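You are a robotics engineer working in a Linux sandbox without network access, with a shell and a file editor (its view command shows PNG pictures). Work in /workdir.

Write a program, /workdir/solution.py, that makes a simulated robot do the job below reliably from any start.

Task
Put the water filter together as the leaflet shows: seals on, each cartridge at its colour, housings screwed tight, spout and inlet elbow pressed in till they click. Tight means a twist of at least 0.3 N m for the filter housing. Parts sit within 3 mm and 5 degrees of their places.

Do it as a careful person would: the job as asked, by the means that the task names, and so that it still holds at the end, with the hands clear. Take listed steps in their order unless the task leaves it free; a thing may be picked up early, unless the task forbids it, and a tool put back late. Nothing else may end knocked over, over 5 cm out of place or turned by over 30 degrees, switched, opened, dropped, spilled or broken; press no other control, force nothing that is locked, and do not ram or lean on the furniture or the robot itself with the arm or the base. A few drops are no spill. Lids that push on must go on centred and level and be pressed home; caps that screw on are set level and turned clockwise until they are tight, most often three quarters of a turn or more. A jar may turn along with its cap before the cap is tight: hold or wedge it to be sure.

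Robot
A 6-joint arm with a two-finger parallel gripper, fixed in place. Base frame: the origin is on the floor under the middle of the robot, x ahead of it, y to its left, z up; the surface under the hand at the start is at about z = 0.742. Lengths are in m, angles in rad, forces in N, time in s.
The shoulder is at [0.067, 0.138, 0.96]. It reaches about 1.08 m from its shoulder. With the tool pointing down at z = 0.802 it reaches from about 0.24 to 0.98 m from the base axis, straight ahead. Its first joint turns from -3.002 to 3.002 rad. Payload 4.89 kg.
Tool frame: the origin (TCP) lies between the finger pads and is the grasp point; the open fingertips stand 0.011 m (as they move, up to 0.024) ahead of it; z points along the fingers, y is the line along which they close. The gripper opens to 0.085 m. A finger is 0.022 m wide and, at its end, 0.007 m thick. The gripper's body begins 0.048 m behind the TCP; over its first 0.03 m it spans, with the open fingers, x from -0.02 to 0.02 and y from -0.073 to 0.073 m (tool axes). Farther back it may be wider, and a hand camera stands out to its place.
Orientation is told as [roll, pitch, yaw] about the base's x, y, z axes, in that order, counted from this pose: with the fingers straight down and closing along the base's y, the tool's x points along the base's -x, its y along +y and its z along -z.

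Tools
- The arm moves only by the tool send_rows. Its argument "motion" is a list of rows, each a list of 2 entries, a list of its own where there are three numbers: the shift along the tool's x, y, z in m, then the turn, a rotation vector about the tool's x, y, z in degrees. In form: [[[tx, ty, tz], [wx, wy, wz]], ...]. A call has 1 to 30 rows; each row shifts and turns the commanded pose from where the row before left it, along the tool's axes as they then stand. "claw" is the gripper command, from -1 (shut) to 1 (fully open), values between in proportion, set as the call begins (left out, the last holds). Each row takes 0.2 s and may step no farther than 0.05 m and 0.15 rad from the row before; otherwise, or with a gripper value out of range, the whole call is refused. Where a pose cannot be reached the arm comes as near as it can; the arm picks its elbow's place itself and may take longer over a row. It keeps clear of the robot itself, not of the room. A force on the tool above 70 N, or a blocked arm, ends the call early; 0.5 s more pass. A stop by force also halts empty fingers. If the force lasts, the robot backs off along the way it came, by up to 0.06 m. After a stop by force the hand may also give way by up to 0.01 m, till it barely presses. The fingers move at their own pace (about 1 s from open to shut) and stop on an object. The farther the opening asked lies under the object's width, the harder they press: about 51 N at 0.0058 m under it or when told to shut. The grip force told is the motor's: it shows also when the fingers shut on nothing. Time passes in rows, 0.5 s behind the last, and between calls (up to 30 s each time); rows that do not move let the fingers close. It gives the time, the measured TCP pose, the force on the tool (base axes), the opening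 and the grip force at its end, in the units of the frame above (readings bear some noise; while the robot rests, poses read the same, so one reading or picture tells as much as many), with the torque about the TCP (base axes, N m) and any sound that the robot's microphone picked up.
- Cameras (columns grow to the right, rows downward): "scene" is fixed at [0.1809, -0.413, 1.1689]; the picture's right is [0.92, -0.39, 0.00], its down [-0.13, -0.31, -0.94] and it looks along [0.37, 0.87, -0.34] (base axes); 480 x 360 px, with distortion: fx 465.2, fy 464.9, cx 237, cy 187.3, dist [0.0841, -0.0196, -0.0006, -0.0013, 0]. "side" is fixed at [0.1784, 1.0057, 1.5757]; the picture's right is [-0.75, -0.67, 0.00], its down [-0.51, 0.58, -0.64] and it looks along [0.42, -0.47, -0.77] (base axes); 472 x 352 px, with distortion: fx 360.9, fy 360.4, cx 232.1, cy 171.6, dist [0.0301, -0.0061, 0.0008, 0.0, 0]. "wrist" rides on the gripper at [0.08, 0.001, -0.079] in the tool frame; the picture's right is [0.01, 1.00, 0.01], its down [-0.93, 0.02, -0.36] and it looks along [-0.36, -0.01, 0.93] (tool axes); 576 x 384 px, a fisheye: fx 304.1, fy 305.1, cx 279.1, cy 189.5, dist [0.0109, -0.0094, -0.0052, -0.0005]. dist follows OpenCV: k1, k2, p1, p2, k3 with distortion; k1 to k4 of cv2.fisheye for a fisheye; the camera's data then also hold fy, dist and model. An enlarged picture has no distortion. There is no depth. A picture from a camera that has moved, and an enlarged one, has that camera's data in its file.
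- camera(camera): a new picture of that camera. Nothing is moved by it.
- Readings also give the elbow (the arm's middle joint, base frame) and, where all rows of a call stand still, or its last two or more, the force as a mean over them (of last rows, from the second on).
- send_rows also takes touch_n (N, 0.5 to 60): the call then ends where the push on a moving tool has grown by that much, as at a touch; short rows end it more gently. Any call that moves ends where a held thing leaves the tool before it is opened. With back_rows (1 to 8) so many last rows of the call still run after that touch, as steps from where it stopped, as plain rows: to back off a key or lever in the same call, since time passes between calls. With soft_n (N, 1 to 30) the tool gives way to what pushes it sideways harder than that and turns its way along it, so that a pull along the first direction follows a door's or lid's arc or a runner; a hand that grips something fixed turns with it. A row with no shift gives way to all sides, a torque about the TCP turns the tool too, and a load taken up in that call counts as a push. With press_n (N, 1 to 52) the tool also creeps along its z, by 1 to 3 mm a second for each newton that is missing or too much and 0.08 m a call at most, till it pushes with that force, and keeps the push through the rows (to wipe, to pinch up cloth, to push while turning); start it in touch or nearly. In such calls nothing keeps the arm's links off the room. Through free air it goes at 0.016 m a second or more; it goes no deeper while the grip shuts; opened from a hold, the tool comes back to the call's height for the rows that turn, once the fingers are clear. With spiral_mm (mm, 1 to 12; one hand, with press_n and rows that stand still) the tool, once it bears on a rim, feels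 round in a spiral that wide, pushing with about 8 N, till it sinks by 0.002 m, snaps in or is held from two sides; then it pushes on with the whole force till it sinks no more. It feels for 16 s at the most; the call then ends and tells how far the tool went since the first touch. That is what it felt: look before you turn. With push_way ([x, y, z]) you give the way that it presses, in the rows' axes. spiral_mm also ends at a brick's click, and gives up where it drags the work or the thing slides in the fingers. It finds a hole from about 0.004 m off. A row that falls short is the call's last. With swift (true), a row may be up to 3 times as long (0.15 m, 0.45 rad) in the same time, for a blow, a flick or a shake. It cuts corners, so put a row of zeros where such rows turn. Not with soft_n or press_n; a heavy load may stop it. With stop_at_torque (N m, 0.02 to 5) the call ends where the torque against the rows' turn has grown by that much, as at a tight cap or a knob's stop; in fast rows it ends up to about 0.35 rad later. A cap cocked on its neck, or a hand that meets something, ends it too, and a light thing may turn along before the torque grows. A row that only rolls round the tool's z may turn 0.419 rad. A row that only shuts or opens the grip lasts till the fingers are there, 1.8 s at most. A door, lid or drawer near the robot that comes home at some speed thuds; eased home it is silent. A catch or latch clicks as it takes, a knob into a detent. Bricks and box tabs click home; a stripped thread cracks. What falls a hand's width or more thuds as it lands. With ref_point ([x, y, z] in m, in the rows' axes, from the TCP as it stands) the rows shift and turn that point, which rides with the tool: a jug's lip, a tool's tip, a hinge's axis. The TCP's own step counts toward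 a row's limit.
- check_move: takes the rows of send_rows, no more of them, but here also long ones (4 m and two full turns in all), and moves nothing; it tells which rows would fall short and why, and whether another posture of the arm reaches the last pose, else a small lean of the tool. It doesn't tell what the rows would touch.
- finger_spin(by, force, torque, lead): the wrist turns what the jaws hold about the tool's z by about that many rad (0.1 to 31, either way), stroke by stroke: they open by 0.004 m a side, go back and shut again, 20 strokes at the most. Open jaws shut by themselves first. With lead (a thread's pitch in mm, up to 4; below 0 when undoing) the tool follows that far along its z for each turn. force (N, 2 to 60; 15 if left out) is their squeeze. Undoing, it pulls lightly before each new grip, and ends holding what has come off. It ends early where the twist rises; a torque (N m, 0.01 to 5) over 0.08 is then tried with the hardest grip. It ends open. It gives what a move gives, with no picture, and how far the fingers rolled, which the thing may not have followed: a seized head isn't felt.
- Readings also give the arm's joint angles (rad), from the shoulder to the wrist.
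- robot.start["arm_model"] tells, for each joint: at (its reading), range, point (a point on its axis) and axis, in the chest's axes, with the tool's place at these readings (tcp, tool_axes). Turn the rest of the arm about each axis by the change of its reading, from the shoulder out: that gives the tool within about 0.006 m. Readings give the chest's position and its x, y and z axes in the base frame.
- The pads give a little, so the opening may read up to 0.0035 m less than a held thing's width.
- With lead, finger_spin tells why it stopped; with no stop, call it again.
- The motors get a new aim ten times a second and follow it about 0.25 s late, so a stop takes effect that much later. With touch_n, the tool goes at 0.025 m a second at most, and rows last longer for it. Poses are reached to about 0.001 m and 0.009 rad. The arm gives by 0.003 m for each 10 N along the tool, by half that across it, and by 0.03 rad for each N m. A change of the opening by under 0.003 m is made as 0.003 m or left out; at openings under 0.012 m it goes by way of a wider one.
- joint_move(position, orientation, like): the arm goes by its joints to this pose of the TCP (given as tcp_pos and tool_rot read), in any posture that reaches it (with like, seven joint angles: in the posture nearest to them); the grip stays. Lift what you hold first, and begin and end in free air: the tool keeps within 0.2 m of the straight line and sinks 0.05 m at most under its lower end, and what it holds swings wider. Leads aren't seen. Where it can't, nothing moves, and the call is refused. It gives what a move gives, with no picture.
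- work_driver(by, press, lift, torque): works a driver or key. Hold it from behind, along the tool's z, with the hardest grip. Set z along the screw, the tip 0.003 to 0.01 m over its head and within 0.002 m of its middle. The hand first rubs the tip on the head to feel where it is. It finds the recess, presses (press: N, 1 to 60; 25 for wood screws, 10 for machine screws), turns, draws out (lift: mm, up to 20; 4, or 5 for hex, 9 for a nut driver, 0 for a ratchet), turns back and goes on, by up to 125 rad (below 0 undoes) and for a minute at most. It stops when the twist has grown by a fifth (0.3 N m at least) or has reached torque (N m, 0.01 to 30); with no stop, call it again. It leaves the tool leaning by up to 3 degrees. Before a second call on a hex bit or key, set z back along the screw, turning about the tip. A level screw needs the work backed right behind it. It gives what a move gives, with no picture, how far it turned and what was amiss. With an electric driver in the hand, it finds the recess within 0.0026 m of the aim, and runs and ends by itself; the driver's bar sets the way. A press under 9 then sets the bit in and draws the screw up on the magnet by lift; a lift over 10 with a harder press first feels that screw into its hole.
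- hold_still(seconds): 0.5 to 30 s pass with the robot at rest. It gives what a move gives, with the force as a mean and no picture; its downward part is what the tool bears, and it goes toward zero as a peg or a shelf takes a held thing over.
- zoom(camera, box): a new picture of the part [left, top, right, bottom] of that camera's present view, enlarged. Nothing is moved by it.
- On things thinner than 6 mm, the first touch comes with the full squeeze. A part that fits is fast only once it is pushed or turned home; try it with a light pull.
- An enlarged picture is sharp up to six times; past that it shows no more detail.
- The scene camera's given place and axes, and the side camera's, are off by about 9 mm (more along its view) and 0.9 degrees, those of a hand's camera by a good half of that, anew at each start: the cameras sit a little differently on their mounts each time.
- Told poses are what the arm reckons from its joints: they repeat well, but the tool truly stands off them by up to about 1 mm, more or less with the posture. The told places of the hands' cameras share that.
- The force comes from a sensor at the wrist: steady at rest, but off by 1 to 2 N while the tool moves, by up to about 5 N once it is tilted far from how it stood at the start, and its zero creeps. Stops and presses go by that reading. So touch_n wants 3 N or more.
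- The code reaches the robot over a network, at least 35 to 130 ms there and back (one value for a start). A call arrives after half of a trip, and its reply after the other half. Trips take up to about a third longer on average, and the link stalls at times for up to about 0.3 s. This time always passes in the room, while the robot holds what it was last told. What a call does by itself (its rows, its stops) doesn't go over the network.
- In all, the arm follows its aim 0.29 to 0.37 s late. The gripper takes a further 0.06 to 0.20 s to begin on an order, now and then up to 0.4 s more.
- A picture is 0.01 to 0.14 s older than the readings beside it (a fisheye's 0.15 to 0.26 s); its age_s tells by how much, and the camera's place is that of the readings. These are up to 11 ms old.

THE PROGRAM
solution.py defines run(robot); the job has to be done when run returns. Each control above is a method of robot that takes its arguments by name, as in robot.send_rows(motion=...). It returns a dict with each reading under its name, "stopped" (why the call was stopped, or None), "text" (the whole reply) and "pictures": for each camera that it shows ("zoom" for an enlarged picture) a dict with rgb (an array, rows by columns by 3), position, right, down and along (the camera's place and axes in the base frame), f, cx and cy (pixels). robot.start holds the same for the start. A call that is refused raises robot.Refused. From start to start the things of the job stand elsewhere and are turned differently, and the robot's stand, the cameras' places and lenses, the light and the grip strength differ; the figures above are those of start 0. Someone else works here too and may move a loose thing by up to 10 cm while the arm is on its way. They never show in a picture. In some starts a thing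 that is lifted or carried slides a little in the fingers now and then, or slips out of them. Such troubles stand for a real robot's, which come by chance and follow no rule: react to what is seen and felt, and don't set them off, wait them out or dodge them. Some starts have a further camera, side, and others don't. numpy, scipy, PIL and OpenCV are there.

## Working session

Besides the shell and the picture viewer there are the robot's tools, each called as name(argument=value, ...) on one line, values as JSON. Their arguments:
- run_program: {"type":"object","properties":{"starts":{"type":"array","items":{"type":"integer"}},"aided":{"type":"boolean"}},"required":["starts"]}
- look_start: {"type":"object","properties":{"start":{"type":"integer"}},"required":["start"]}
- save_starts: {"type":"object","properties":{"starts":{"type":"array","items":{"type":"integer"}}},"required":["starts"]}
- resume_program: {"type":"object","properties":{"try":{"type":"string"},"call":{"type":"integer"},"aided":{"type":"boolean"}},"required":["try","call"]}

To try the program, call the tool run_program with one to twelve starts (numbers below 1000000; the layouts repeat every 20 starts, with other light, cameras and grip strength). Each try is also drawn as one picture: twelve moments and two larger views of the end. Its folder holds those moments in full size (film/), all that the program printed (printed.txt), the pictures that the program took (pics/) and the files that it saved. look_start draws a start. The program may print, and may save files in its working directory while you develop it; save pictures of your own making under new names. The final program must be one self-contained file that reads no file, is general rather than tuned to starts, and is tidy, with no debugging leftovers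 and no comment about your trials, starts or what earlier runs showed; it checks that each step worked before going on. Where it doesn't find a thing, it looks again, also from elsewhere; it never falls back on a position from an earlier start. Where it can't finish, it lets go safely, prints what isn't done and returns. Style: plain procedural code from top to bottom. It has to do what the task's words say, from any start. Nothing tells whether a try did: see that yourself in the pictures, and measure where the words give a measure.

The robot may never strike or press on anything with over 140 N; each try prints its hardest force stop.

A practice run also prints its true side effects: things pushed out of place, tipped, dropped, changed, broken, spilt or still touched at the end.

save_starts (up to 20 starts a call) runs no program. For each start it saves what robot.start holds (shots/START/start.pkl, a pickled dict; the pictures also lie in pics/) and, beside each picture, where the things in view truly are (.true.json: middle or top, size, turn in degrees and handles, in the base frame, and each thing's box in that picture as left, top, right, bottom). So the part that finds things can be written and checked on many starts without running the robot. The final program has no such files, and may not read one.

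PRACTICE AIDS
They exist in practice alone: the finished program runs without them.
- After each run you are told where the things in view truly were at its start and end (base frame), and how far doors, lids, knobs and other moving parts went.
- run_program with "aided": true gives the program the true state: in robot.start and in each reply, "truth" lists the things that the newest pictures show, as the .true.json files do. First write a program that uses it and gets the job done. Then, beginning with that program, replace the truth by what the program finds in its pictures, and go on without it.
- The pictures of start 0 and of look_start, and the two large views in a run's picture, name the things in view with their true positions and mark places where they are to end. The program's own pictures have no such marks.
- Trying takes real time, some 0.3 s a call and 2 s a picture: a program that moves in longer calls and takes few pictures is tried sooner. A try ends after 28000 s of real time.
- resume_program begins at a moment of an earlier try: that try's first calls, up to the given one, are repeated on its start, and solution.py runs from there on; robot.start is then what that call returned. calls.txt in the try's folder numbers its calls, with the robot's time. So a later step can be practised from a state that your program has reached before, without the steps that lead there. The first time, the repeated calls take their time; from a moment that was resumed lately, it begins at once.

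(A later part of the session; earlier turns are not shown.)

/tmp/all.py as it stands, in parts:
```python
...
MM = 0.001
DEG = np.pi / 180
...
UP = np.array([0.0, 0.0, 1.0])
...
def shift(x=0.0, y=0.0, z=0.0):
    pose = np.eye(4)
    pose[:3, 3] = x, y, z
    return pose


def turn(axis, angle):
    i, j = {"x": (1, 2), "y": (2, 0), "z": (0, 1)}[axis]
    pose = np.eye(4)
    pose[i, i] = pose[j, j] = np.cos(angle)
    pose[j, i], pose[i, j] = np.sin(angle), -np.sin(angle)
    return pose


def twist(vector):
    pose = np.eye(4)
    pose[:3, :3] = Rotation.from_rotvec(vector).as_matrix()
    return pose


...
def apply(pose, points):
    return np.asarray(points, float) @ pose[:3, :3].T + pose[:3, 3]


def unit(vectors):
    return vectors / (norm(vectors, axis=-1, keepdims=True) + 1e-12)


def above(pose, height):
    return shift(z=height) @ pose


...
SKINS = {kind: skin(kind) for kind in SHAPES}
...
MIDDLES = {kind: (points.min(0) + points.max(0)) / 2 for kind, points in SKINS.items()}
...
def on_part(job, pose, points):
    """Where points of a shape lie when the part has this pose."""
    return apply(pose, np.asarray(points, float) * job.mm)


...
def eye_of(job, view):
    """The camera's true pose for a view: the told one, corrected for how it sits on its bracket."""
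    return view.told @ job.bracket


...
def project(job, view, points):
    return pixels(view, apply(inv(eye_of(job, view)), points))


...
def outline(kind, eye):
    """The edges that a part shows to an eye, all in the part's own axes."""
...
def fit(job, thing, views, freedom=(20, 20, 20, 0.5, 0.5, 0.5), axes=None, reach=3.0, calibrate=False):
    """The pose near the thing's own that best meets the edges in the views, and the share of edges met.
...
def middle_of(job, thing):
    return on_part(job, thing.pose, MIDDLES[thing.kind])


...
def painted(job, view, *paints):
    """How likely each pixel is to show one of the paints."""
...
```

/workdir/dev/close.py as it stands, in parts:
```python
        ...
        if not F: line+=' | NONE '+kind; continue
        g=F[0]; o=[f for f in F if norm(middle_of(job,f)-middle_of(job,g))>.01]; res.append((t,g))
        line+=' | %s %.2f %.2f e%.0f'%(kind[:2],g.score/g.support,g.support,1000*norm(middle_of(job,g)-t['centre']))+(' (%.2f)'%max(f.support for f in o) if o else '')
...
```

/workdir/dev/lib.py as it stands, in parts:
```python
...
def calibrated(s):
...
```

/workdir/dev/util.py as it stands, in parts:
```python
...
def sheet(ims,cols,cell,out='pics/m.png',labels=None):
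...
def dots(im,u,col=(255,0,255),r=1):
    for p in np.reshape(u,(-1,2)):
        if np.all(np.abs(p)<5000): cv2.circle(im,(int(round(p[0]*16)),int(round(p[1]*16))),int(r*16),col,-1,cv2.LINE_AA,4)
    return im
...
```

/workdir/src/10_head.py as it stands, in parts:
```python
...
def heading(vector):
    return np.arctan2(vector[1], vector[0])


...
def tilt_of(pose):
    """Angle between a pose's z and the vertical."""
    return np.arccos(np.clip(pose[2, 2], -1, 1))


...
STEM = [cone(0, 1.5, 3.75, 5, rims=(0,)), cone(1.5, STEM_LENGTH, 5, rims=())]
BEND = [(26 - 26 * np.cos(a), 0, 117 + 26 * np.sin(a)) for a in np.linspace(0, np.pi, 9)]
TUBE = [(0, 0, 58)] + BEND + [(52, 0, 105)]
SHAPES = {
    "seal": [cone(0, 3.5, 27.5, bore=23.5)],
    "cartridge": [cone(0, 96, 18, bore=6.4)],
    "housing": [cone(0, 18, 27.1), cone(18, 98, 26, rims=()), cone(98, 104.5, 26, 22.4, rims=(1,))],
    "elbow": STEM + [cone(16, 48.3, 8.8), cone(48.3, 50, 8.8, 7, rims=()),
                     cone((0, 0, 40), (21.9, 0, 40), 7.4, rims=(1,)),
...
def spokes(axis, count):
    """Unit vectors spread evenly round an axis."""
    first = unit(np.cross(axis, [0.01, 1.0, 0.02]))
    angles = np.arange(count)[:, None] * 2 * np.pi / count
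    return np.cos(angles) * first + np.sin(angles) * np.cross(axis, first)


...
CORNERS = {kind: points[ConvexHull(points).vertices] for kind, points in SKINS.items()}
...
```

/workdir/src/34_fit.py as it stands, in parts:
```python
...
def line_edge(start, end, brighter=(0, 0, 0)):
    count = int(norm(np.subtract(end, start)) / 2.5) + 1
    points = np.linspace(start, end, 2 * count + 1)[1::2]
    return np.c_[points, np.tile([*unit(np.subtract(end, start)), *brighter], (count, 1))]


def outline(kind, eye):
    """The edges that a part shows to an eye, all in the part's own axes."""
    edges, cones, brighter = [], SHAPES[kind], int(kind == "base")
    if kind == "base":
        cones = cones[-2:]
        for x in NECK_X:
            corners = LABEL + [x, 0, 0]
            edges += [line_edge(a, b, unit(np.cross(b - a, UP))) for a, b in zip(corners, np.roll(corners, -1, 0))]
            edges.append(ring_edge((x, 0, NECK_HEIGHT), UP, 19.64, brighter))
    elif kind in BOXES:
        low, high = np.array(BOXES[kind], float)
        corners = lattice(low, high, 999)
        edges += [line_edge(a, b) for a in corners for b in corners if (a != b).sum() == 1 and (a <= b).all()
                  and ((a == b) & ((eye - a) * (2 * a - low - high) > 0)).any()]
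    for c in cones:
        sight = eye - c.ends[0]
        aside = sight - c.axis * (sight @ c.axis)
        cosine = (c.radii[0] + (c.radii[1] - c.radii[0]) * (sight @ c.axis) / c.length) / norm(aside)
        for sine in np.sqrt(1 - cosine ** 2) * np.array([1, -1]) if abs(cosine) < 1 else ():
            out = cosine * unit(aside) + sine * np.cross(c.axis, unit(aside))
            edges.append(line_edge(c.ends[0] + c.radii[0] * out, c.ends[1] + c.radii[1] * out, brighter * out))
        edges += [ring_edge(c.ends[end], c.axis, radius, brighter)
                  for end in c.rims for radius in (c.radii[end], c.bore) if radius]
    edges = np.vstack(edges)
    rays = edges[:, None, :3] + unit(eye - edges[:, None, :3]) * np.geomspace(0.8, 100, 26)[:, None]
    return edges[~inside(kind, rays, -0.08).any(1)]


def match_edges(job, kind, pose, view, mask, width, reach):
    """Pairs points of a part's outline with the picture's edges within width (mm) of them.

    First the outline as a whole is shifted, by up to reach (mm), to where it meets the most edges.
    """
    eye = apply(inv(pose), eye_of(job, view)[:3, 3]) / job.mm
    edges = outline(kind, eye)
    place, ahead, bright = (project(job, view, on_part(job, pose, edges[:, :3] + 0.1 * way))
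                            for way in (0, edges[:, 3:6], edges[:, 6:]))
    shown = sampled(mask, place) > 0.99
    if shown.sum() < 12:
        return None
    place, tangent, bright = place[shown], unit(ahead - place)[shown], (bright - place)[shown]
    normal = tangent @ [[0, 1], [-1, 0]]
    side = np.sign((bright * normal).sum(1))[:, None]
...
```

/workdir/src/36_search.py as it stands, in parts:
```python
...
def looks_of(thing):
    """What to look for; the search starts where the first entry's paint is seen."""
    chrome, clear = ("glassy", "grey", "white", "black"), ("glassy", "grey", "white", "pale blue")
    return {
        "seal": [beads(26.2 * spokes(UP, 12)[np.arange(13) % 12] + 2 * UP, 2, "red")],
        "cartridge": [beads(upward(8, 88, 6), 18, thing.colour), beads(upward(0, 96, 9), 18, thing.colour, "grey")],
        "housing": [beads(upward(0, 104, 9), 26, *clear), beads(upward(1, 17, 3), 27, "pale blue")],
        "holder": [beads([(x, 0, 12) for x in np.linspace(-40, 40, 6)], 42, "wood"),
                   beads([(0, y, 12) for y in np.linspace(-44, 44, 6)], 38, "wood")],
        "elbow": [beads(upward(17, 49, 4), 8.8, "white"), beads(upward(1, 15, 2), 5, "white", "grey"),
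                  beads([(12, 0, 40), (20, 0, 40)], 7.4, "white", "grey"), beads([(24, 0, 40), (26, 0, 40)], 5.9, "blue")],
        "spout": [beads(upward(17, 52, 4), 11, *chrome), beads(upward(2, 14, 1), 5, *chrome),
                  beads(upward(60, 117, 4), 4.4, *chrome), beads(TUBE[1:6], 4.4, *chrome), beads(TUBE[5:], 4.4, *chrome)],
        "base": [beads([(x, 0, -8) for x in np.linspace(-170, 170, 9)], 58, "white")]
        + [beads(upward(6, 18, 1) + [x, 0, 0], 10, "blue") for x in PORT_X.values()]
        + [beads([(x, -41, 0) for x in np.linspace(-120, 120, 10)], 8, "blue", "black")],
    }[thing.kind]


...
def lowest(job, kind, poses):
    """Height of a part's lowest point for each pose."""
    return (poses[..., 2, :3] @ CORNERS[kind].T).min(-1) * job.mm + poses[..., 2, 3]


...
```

View /workdir/pics/m.png

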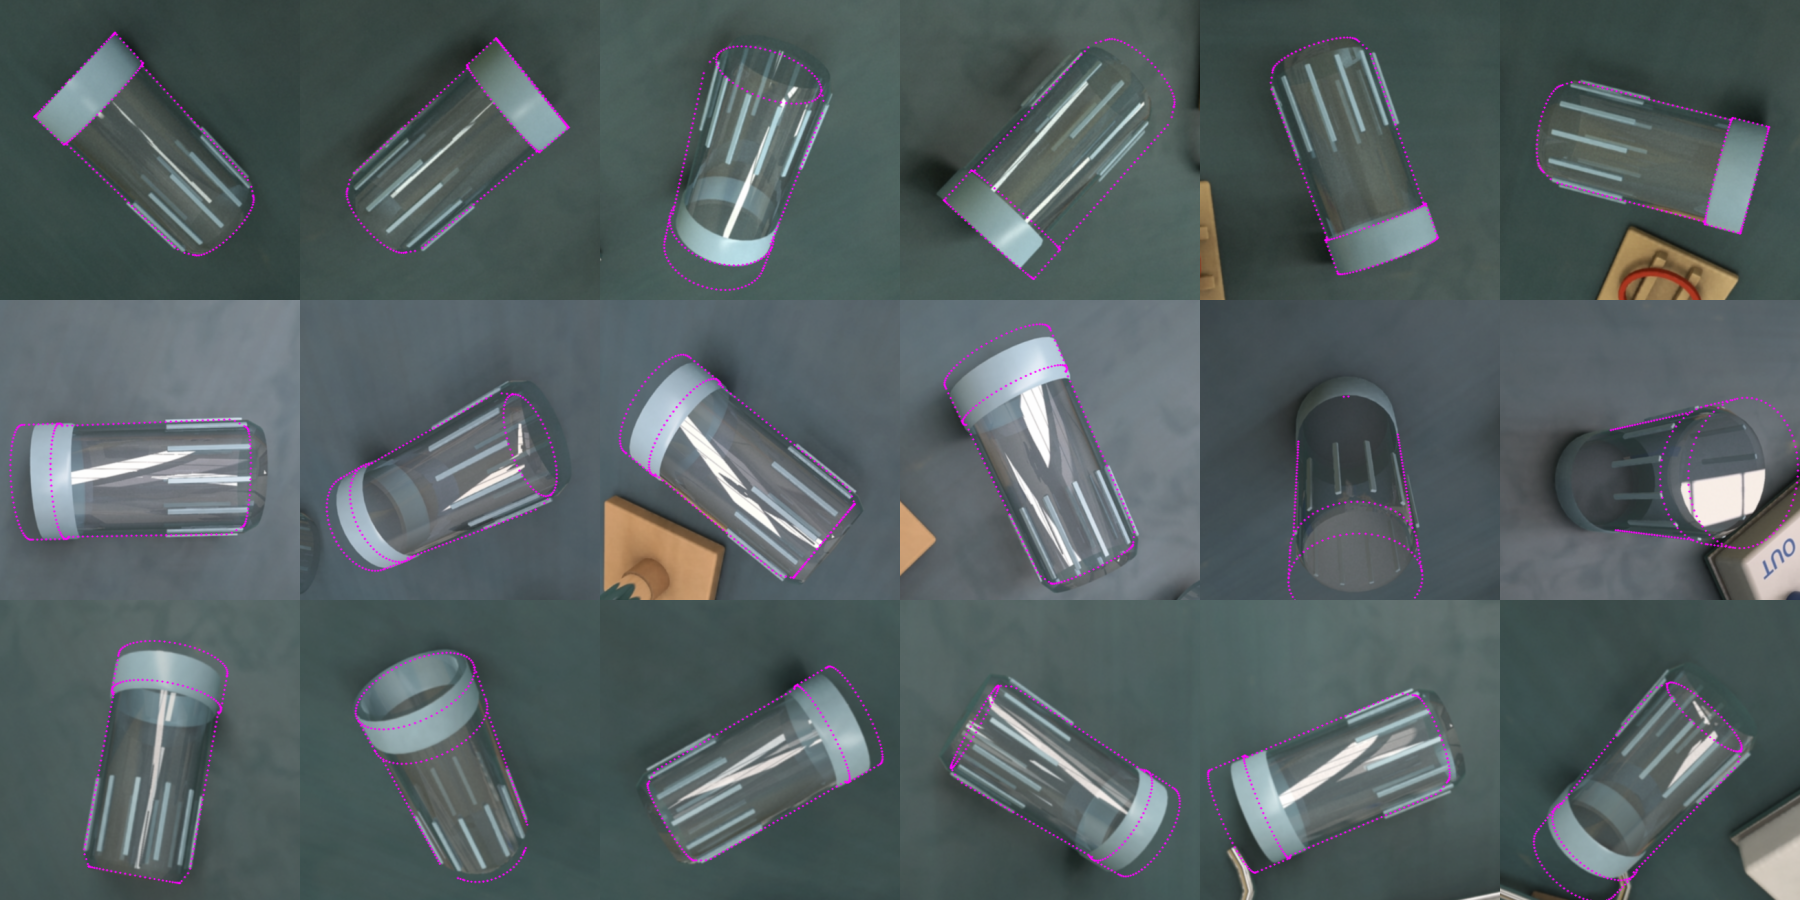

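```bash
cd /workdir && cat >> src/36_search.py <<'EOF'
def settled(job, thing):
    """The nearest pose in which a part stands or lies flat on the table."""
    axis = thing.pose[:3, 2]
    rest = unit(axis * (UP if abs(axis[2]) > 0.7 else 1 - UP))
    middle = shift(*middle_of(job, thing))
    pose = middle @ twist(unit(np.cross(axis, rest)) * np.arccos(min(axis @ rest, 1))) @ inv(middle) @ thing.pose
    return above(pose, job.table - lowest(job, thing.kind, pose))


def polished(job, guess, views):
    """Fits a guess again from poses that look much like it: slid along its axis, rolled, end for end, settled."""
    slides = [shift(z=distance * MM) for distance in (0, 7, -7, 14, -14, 21, -21, -28)]
    rolls = [turn("z", angle * DEG) for angle in (20, -20, 45, -45, 90, -90, 135, -135, 180)]
    flips = [shift(z=2 * MIDDLES[guess.kind][2] * job.mm) @ turn("x", np.pi) @ slide for slide in slides[:3]]
    changes = {"seal": slides[:3], "cartridge": slides, "housing": slides + flips}.get(guess.kind, slides + rolls)
    best = guess
    for _ in range(3):
        seed = best
        for start in [settled(job, seed)] + [seed.pose @ change for change in changes]:
            if best.support > 0.88:
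                break
            trial = copy(seed)
            trial.pose = start
            trial.pose, trial.support = fit(job, trial, views, reach=5)
            if trial.support > best.support and lowest(job, trial.kind, trial.pose) > job.table - 4 * MM:
                best = trial
        if best.support < seed.support + 0.03:
            break
    return best


EOF
sed -i 's/g=F\[0\]; o=/g=polished(job,F[0],W); o=/' dev/close.py
(python dev/close.py x 40 41 42 43 44 > /tmp/a.txt &  python dev/close.py x 45 46 47 48 > /tmp/b.txt; wait; cat /tmp/a.txt /tmp/b.txt)
```

```text
40 | ca .20 .95 e0 (.46) | ca .71 .97 e1 | ca .57 .99 e1 | ho .68 .90 e1 | ho .25 .79 e1 (.29) | ho .68 .86 e2 | se .69 1.00 e1 (.50) | sp .48 .53 e4 (.19) | el .24 .98 e1 (.60) 16s
41 | ca .36 .95 e1 (.19) | ca .70 .96 e1 | ca .63 .97 e1 | ho .40 .87 e1 (.29) | ho .47 .84 e1 | ho .22 .79 e1 (.51) | se .60 1.00 e0 (.34) | sp .12 .61 e4 (.28) | el .59 .93 e0 (.41) 21s
42 | ca .28 .96 e2 (.44) | ca .71 .93 e2 (.07) | ca .66 .95 e3 | ho .37 .78 e1 | ho .35 .82 e2 | ho .34 .74 e2 (.34) | se .34 1.00 e2 (.78) | sp .46 .51 e2 (.24) | el .66 .90 e2 (.21) 17s
43 | ca .49 .94 e1 (.45) | ca .66 .94 e2 | ca .68 .97 e1 (.13) | ho .47 .67 e78 (.50) | ho .66 .83 e2 | ho .67 .76 e1 | se .23 .88 e82 (.50) | sp .30 .45 e3 (.27) | el .59 .94 e1 (.22) 16s
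44 | ca .30 .92 e1 (.46) | ca .73 .95 e1 | ca .65 .93 e1 | ho .45 .81 e1 | ho .26 .77 e2 | ho .68 .82 e1 | se .19 .95 e71 (.75) | sp .42 .51 e3 (.33) | el .66 .90 e1 (.18) 15s
45 | ca .47 .92 e1 (.42) | ca .70 .95 e2 | ca .70 .97 e1 | ho .19 .80 e1 (.46) | ho .23 .78 e1 (.16) | ho .50 .26 e64 (.24) | se .11 1.00 e75 (.28) | sp .29 .43 e11 (.36) | el .55 .93 e0 (.24) 16s
46 | ca .51 1.00 e1 (.44) | ca .38 .99 e1 | ca .34 1.00 e1 | ho .50 .88 e0 | ho .69 .89 e1 | ho .32 .78 e0 | se .69 .99 e0 (.47) | sp .40 .50 e3 (.27) | el .53 .92 e1 15s
47 | ca .26 1.00 e1 (.43) | ca .69 1.00 e1 (.42) | ca .31 1.00 e1 | ho .45 .38 e40 (.28) | ho .19 .70 e0 (.27) | ho .34 .85 e0 (.20) | se .71 .99 e1 | sp .46 .53 e2 (.21) | el .67 .89 e1 (.27) 16s
48 | ca .48 .96 e2 (.46) | ca .58 .91 e2 (.21) | ca .45 .94 e2 (.23) | ho .65 .78 e2 | ho .19 .79 e1 (.24) | ho .48 .82 e1 | se .63 .96 e2 (.57) | sp .33 .55 e3 (.34) | el .56 .93 e2 19s
```

```bash
cd /workdir && cat > dev/showclose.py <<'EOF'
exec(open('dev/lib.py').read())
ims=[]
for s in map(int,sys.argv[2:]):
    job,D,V=calibrated(s)
    for t,g in pickle.load(open(f'/tmp/close{s}.pkl','rb')):
        if eval(sys.argv[1]):
            W=[[D['mk'](w) for w in W] for u,W in D['close'] if u==t][0]
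            for v in W[:2]:
                im=v.rgb.astype(np.uint8); dots(im,project(job,v,on_part(job,g.pose,outline(g.kind,apply(inv(g.pose),eye_of(job,v)[:3,3])/job.mm)[:,:3])),(255,0,255),.8); ims.append(im[50:-50,50:-50])
sheet(ims,4,420)
EOF
python dev/showclose.py "g.support<.45 or g.kind=='spout'" 41 45 47 48
```

```text
(no output)
```

View /workdir/pics/m.png

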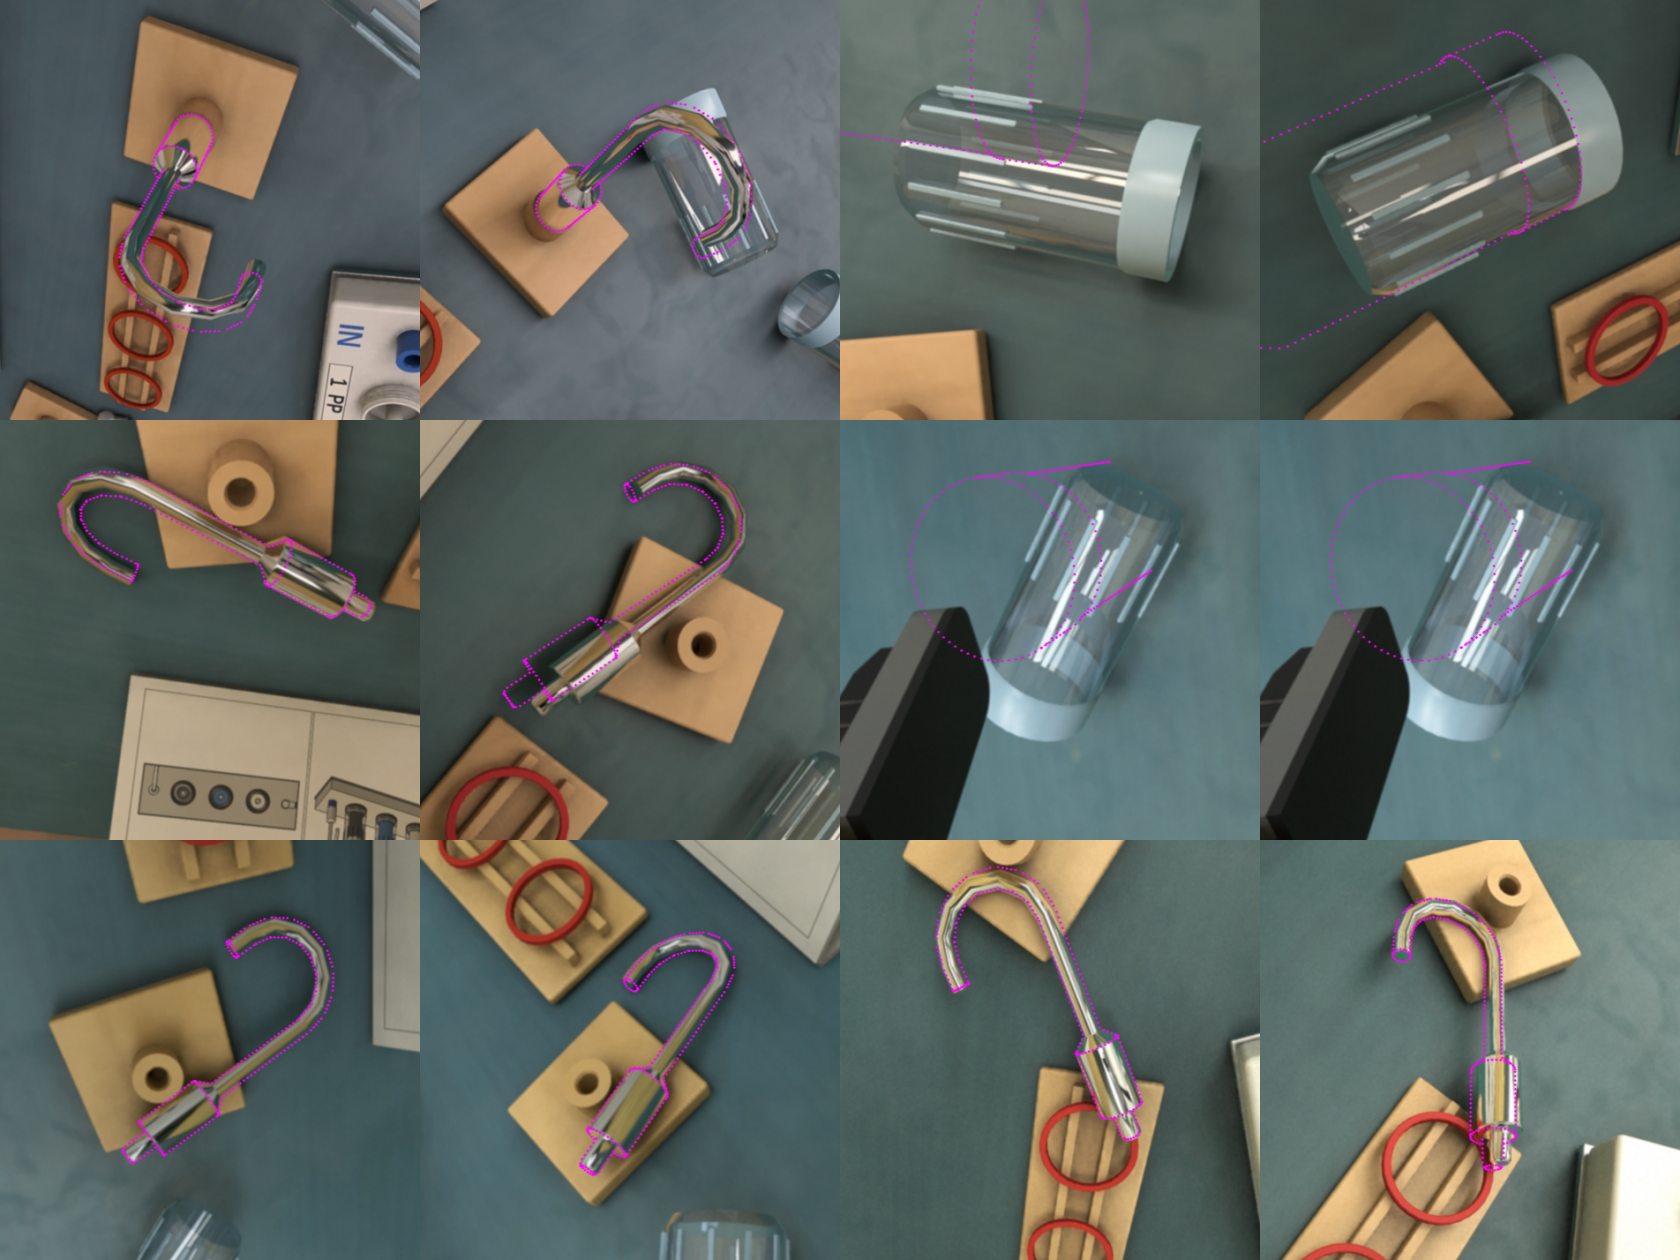

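```bash
cd /workdir && cat > /tmp/z.py <<'EOF'
exec(open('dev/lib.py').read())
ims=[]
for s in map(int,sys.argv[1:]):
    job,D,V=calibrated(s)
    for t,g in pickle.load(open(f'/tmp/close{s}.pkl','rb')):
        if g.kind=='spout':
            W=[[D['mk'](w) for w in W] for u,W in D['close'] if u==t][0]
            P=on_part(job,g.pose,SKINS['spout']); print(s,job.mm,t, (P.min(0)+P.max(0))/2,P[:,2].min(),P[:,2].max(),W[0].rgb.shape)
            for v in W[:3]:
                u=project(job,v,on_part(job,g.pose,outline(g.kind,apply(inv(g.pose),eye_of(job,v)[:3,3])/job.mm)[::2,:3]))
                im=cv2.resize(v.rgb.astype(np.uint8),None,fx=2,fy=2); dots(im,u*2+.5,(255,0,255),1); c=(u.min(0)+u.max(0)); h=int(np.ptp(u,axis=0).max()*2+50); ims.append(cv2.getRectSubPix(im,(h,h),tuple(c)))
sheet(ims,3,600)
EOF
python /tmp/z.py 40 46
```

```text
40 0.0009984728738666874 {'name': 'filter spout', 'centre': [0.566, 0.072, 0.76], 'size': [0.022, 0.068, 0.147], 'yaw': -130.0, 'tilt': 98, 'foot_top_z': [0.732, 0.787]} [0.56748511 0.07397169 0.75893974] 0.7374352434617119 0.7804442354213591 (576, 576, 3)
46 0.0009441498605268537 {'name': 'filter spout', 'centre': [0.758, 0.059, 0.747], 'size': [0.021, 0.064, 0.139], 'yaw': 48.0, 'tilt': 82, 'foot_top_z': [0.725, 0.77]} [0.75721441 0.06013586 0.74287795] 0.7312127877508846 0.7545431027805451 (576, 576, 3)
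```

View /workdir/pics/m.png

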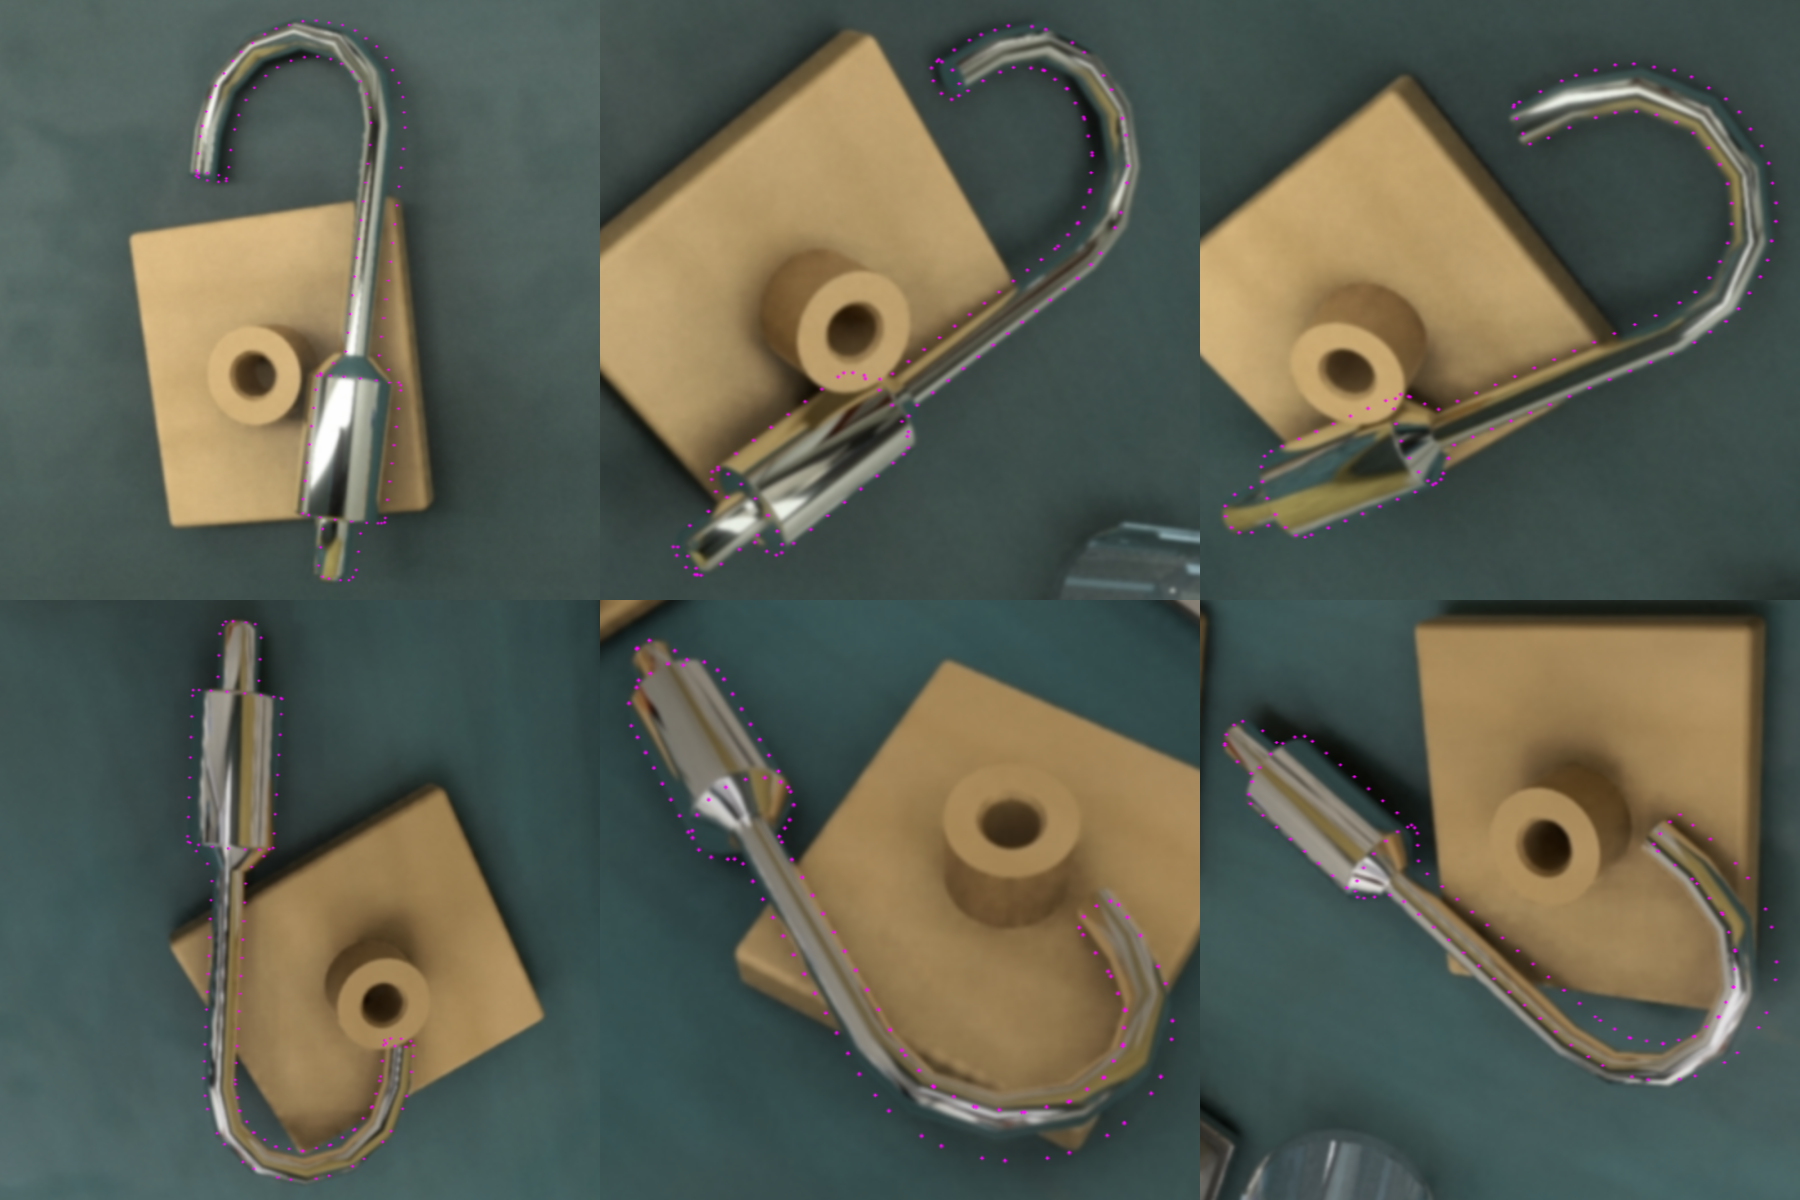

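```bash
cd /workdir
cat > /tmp/z2.py <<'EOF'
exec(open('dev/lib.py').read())
ims=[]
for s in map(int,sys.argv[1:]):
    job,D,V=calibrated(s)
    for t,g in pickle.load(open(f'/tmp/close{s}.pkl','rb')):
        if g.kind=='spout':
            W=[[D['mk'](w) for w in W] for u,W in D['close'] if u==t][0]
            for v in W[1:2]:
                ims+= [v.rgb[80:-80,80:-80], 255*np.dstack([painted(job,v,'white','grey','black','pale blue','wood'),painted(job,v,'white','grey','black','pale blue'),painted(job,v,'white','grey','black','pale blue','glassy')])[80:-80,80:-80]]
sheet(ims,6,280)
EOF
python /tmp/z2.py 40 41 42 43 44 45 46 47 48
```

```text
(no output)
```

View /workdir/pics/m.png

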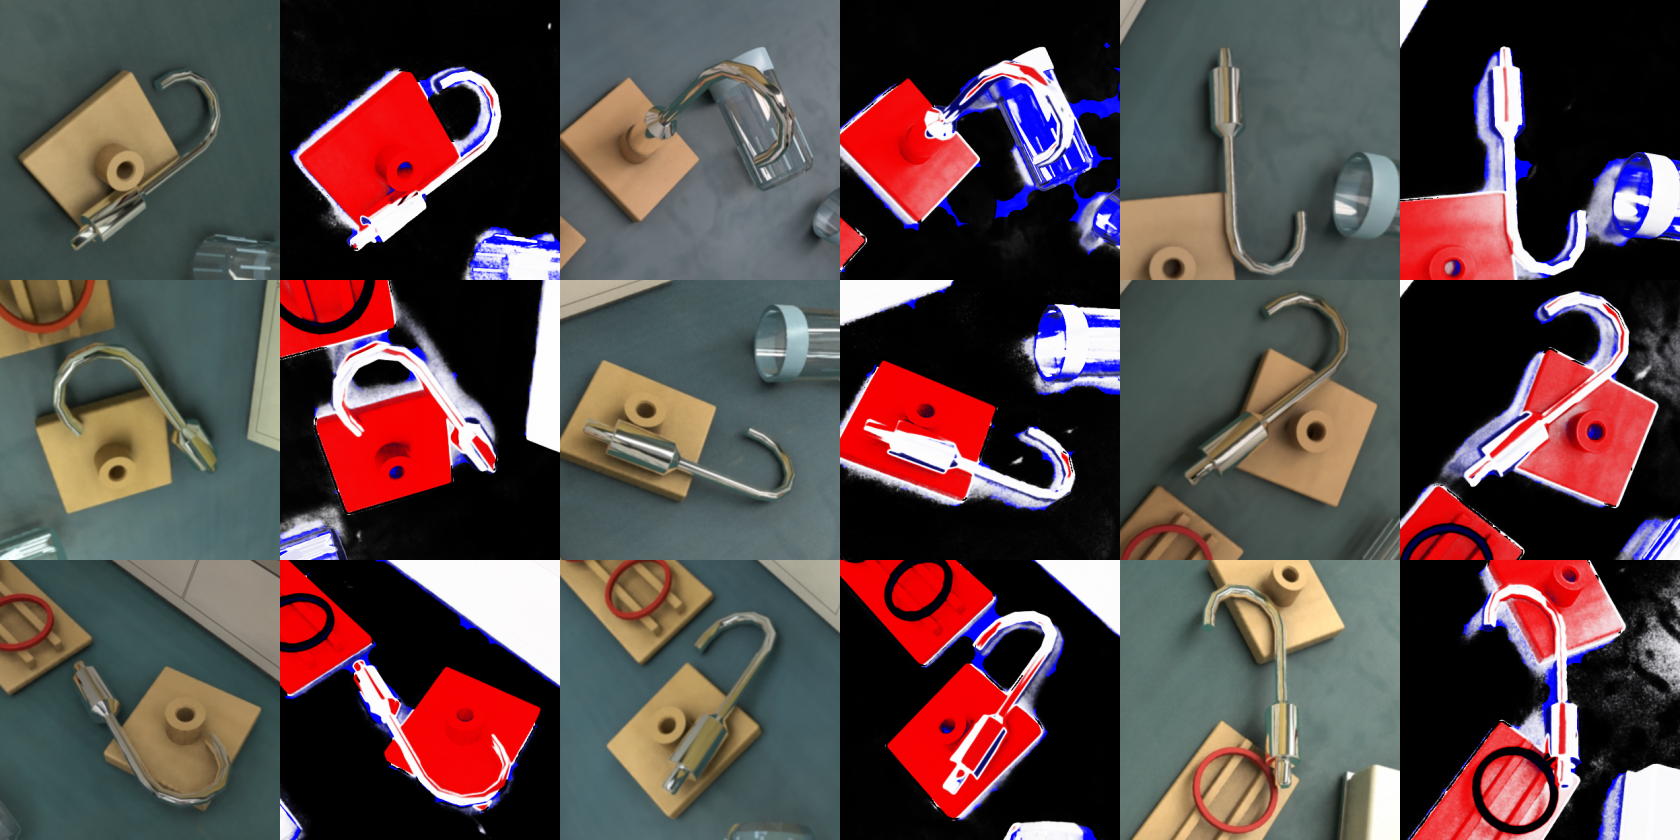

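```bash
cd /workdir && python - <<'EOF'
import re
f='src/34_fit.py'; s=open(f).read()
s=s.replace('''def outline(kind, eye):
    """The edges that a part shows to an eye, all in the part's own axes."""
    edges, cones, brighter = [], SHAPES[kind], int(kind == "base")
    if kind == "base":
''','''def chrome_edges(c, eye, up):
    """Chrome mirrors the table at its true outline; what shows is the band that mirrors the room."""
    out = spokes(c.axis, 90)
    normals = unit(out * c.length + c.axis * (c.radii[0] - c.radii[1]))
    sight = unit(eye - np.mean(c.ends, 0) - np.mean(c.radii) * out)
    facing = (sight * normals).sum(1)
    band = (facing > 0) & ((2 * facing[:, None] * normals - sight) @ up > -0.04)
    edges = [line_edge(c.ends[0] + c.radii[0] * way, c.ends[1] + c.radii[1] * way) for way in out[band != np.roll(band, 1)]]
    for end in c.rims:
        ways = out[band][::int(24 / c.radii[end])]
        edges.append(np.c_[c.ends[end] + c.radii[end] * ways, np.cross(c.axis, ways), 0 * ways])
    return edges


def outline(kind, eye, up):
    """The edges that a part shows to an eye, all in the part's own axes."""
    edges, cones, brighter = [np.zeros((0, 9))], SHAPES[kind], int(kind == "base")
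    if kind == "spout":
        edges, cones = sum((chrome_edges(c, eye, up) for c in cones), edges), []
    elif kind == "base":
''')
s=s.replace("edges = outline(kind, eye)","edges = outline(kind, eye, pose[2, :3])")
open(f,'w').write(s)
f='src/10_head.py'; s=open(f).read()
s=s.replace("np.linspace(0, np.pi, 9)","np.linspace(0, np.pi, 7)")
open(f,'w').write(s)
f='src/36_search.py'; s=open(f).read()
s=s.replace("TUBE[1:6]","TUBE[1:5]").replace("TUBE[5:]","TUBE[4:]")
open(f,'w').write(s)
EOF
cat >> dev/lib.py <<'EOF'
def drawn(job,v,g,z=1,pad=25,col=(255,0,255)):
    u=project(job,v,on_part(job,g.pose,outline(g.kind,apply(inv(g.pose),eye_of(job,v)[:3,3])/job.mm,g.pose[2,:3])[:,:3]))
    im=cv2.resize(v.rgb.astype(np.uint8),None,fx=z,fy=z); dots(im,u*z+(z-1)/2,col,.8)
    u=project(job,v,on_part(job,g.pose,CORNERS[g.kind])); h=int((np.ptp(u,axis=0).max()+2*pad)*z); return cv2.getRectSubPix(im,(h,h),tuple((u.min(0)+u.max(0))*z/2))
EOF
cat > /tmp/z.py <<'EOF'
exec(open('dev/lib.py').read())
ims=[]
for s in map(int,sys.argv[1:]):
    job,D,V=calibrated(s)
    for t,g in pickle.load(open(f'/tmp/close{s}.pkl','rb')):
        if g.kind=='spout':
            W=[[D['mk'](w) for w in W] for u,W in D['close'] if u==t][0]; g.support=0; t0=time.time()
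            g=polished(job,g,W)
            print(s,'%.2f'%g.support,np.round(1000*(middle_of(job,g)-t['centre']),1),'tilt %.1f %d'%(tilt_of(g.pose)/DEG,t['tilt']),'yaw %.1f %d'%(heading(g.pose[:3,1])/DEG,t['yaw']),'low %.1f'%(1000*(lowest(job,'spout',g.pose)-job.table)),'%.0fs'%(time.time()-t0))
            ims+=[drawn(job,v,g,2) for v in W[:2]]
sheet(ims,6,300)
EOF
python /tmp/z.py 40 41 42 43 44 45 46 47 48
```

```text
40 0.81 [ 0.1 -0.1 -1.1] tilt 98.5 98 yaw -129.3 -130 low -1.5 6s
41 0.84 [ 2.3 -0.6 -3.3] tilt 1.9 0 yaw -80.6 -83 low 12.7 2s
42 0.70 [ 0.7 -1.9  0.1] tilt 86.9 85 yaw -141.3 -139 low 0.4 4s
43 0.67 [ 1.8 -1.2  0.1] tilt 86.6 83 yaw -87.8 -78 low 2.9 4s
44 0.69 [ 0.6  0.6 -1.1] tilt 101.1 100 yaw -101.8 -97 low -3.6 4s
45 0.59 [ 2.5 -0.6 -4.9] tilt 92.0 97 yaw -63.4 -78 low -1.0 4s
46 0.75 [ 0.6  1.7 -1.7] tilt 82.2 82 yaw 30.6 48 low -0.2 4s
47 0.84 [-0.5  0.4 -0.8] tilt 99.9 100 yaw -16.0 -19 low -1.6 4s
48 0.79 [-0.4 -0.2 -1.4] tilt 96.2 95 yaw -85.9 -90 low 9.9 4s
```

View /workdir/pics/m.png

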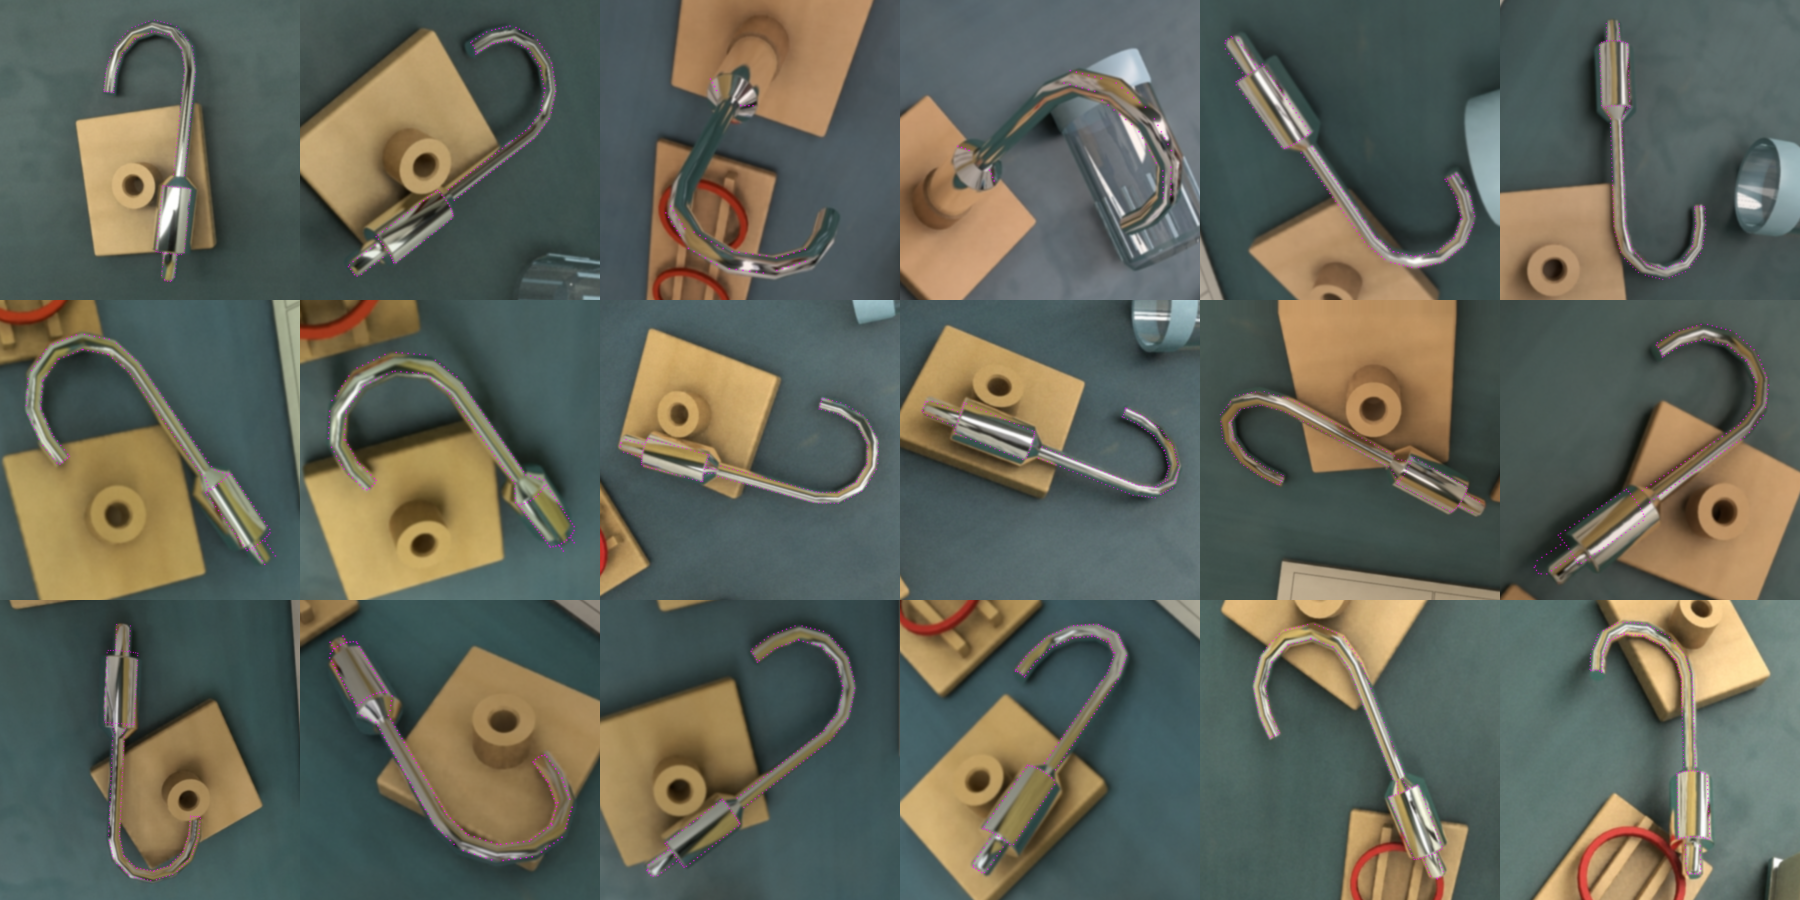

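```bash
cd /workdir && python - <<'EOF'
f='src/36_search.py'; s=open(f).read()
a=s.index('def polished')
s=s[:a]+'''def look_alikes(job, kind):
    """Changes of a part's pose that leave much of its outline where it is."""
    length = 2 * MIDDLES[kind][2] * job.mm
    slides = [shift(z=distance * MM) for distance in (0, 7, -7, 14, -14, 21, -21, -28)]
    flips = [shift(z=length) @ turn("x", np.pi) @ slide for slide in slides[:3]]
    rolls = [turn("z", angle * DEG) for angle in (8, -8, 20, -20, 45, -45, 90, -90, 135, -135, 180)]
    tips = [shift(z=pivot) @ turn("x", angle * DEG) @ shift(z=-pivot) for pivot in (0, length) for angle in (3, -3, 6, -6)]
    return {"cartridge": slides, "housing": slides + flips, "elbow": slides[:5] + rolls[2:],
            "spout": slides + rolls[:6] + tips}.get(kind, slides[:3])


def polished(job, guess, views):
    """Fits a guess again and again, from poses that look much like it, while that meets more edges."""
    best = guess
    for _ in range(4):
        seed = best
        for start in [settled(job, seed)] + [seed.pose @ change for change in look_alikes(job, guess.kind)]:
            if best.support > 0.88:
                break
            trial = copy(seed)
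            trial.pose = start
            trial.pose, trial.support = fit(job, trial, views, reach=4)
            if trial.support > best.support and lowest(job, trial.kind, trial.pose) > job.table - 4 * MM:
                best = trial
        if best.support < seed.support + 0.02:
            break
    return best


'''
open(f,'w').write(s)
EOF
python /tmp/z.py 40 41 42 43 44 45 46 47 48
```

```text
40 0.82 [ 0.1 -0.1 -1.1] tilt 98.6 98 yaw -129.4 -130 low -1.6 5s
41 0.85 [ 4.   0.8 -1.4] tilt 3.6 0 yaw -85.6 -83 low 16.5 3s
42 0.71 [ 0.7 -1.9  0.2] tilt 86.9 85 yaw -141.5 -139 low 0.4 5s
43 0.69 [ 0.9 -0.8  0.4] tilt 85.1 83 yaw -65.5 -78 low 1.2 7s
44 0.69 [ 0.6  0.5 -0.8] tilt 101.4 100 yaw -102.5 -97 low -3.7 5s
45 0.61 [ 2.2 -0.5 -4.2] tilt 92.7 97 yaw -65.1 -78 low -1.0 7s
46 0.76 [ 1.   0.6 -1.1] tilt 83.2 82 yaw 44.9 48 low -0.3 5s
47 0.84 [-0.5  0.4 -0.8] tilt 99.9 100 yaw -16.1 -19 low -1.7 5s
48 0.79 [-0.4 -0.1 -1.4] tilt 96.0 95 yaw -88.2 -90 low 10.0 5s
```

```bash
cd /workdir && sed -i 's/for v in W\[:2\]\]/for v in W[:3]]/; s/sheet(ims,6,300)/sheet(ims,3,560)/' /tmp/z.py && python /tmp/z.py 44 45
```

```text
44 0.69 [ 0.6  0.5 -0.8] tilt 101.4 100 yaw -102.5 -97 low -3.7 5s
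45 0.61 [ 2.2 -0.5 -4.2] tilt 92.7 97 yaw -65.1 -78 low -1.0 7s
```

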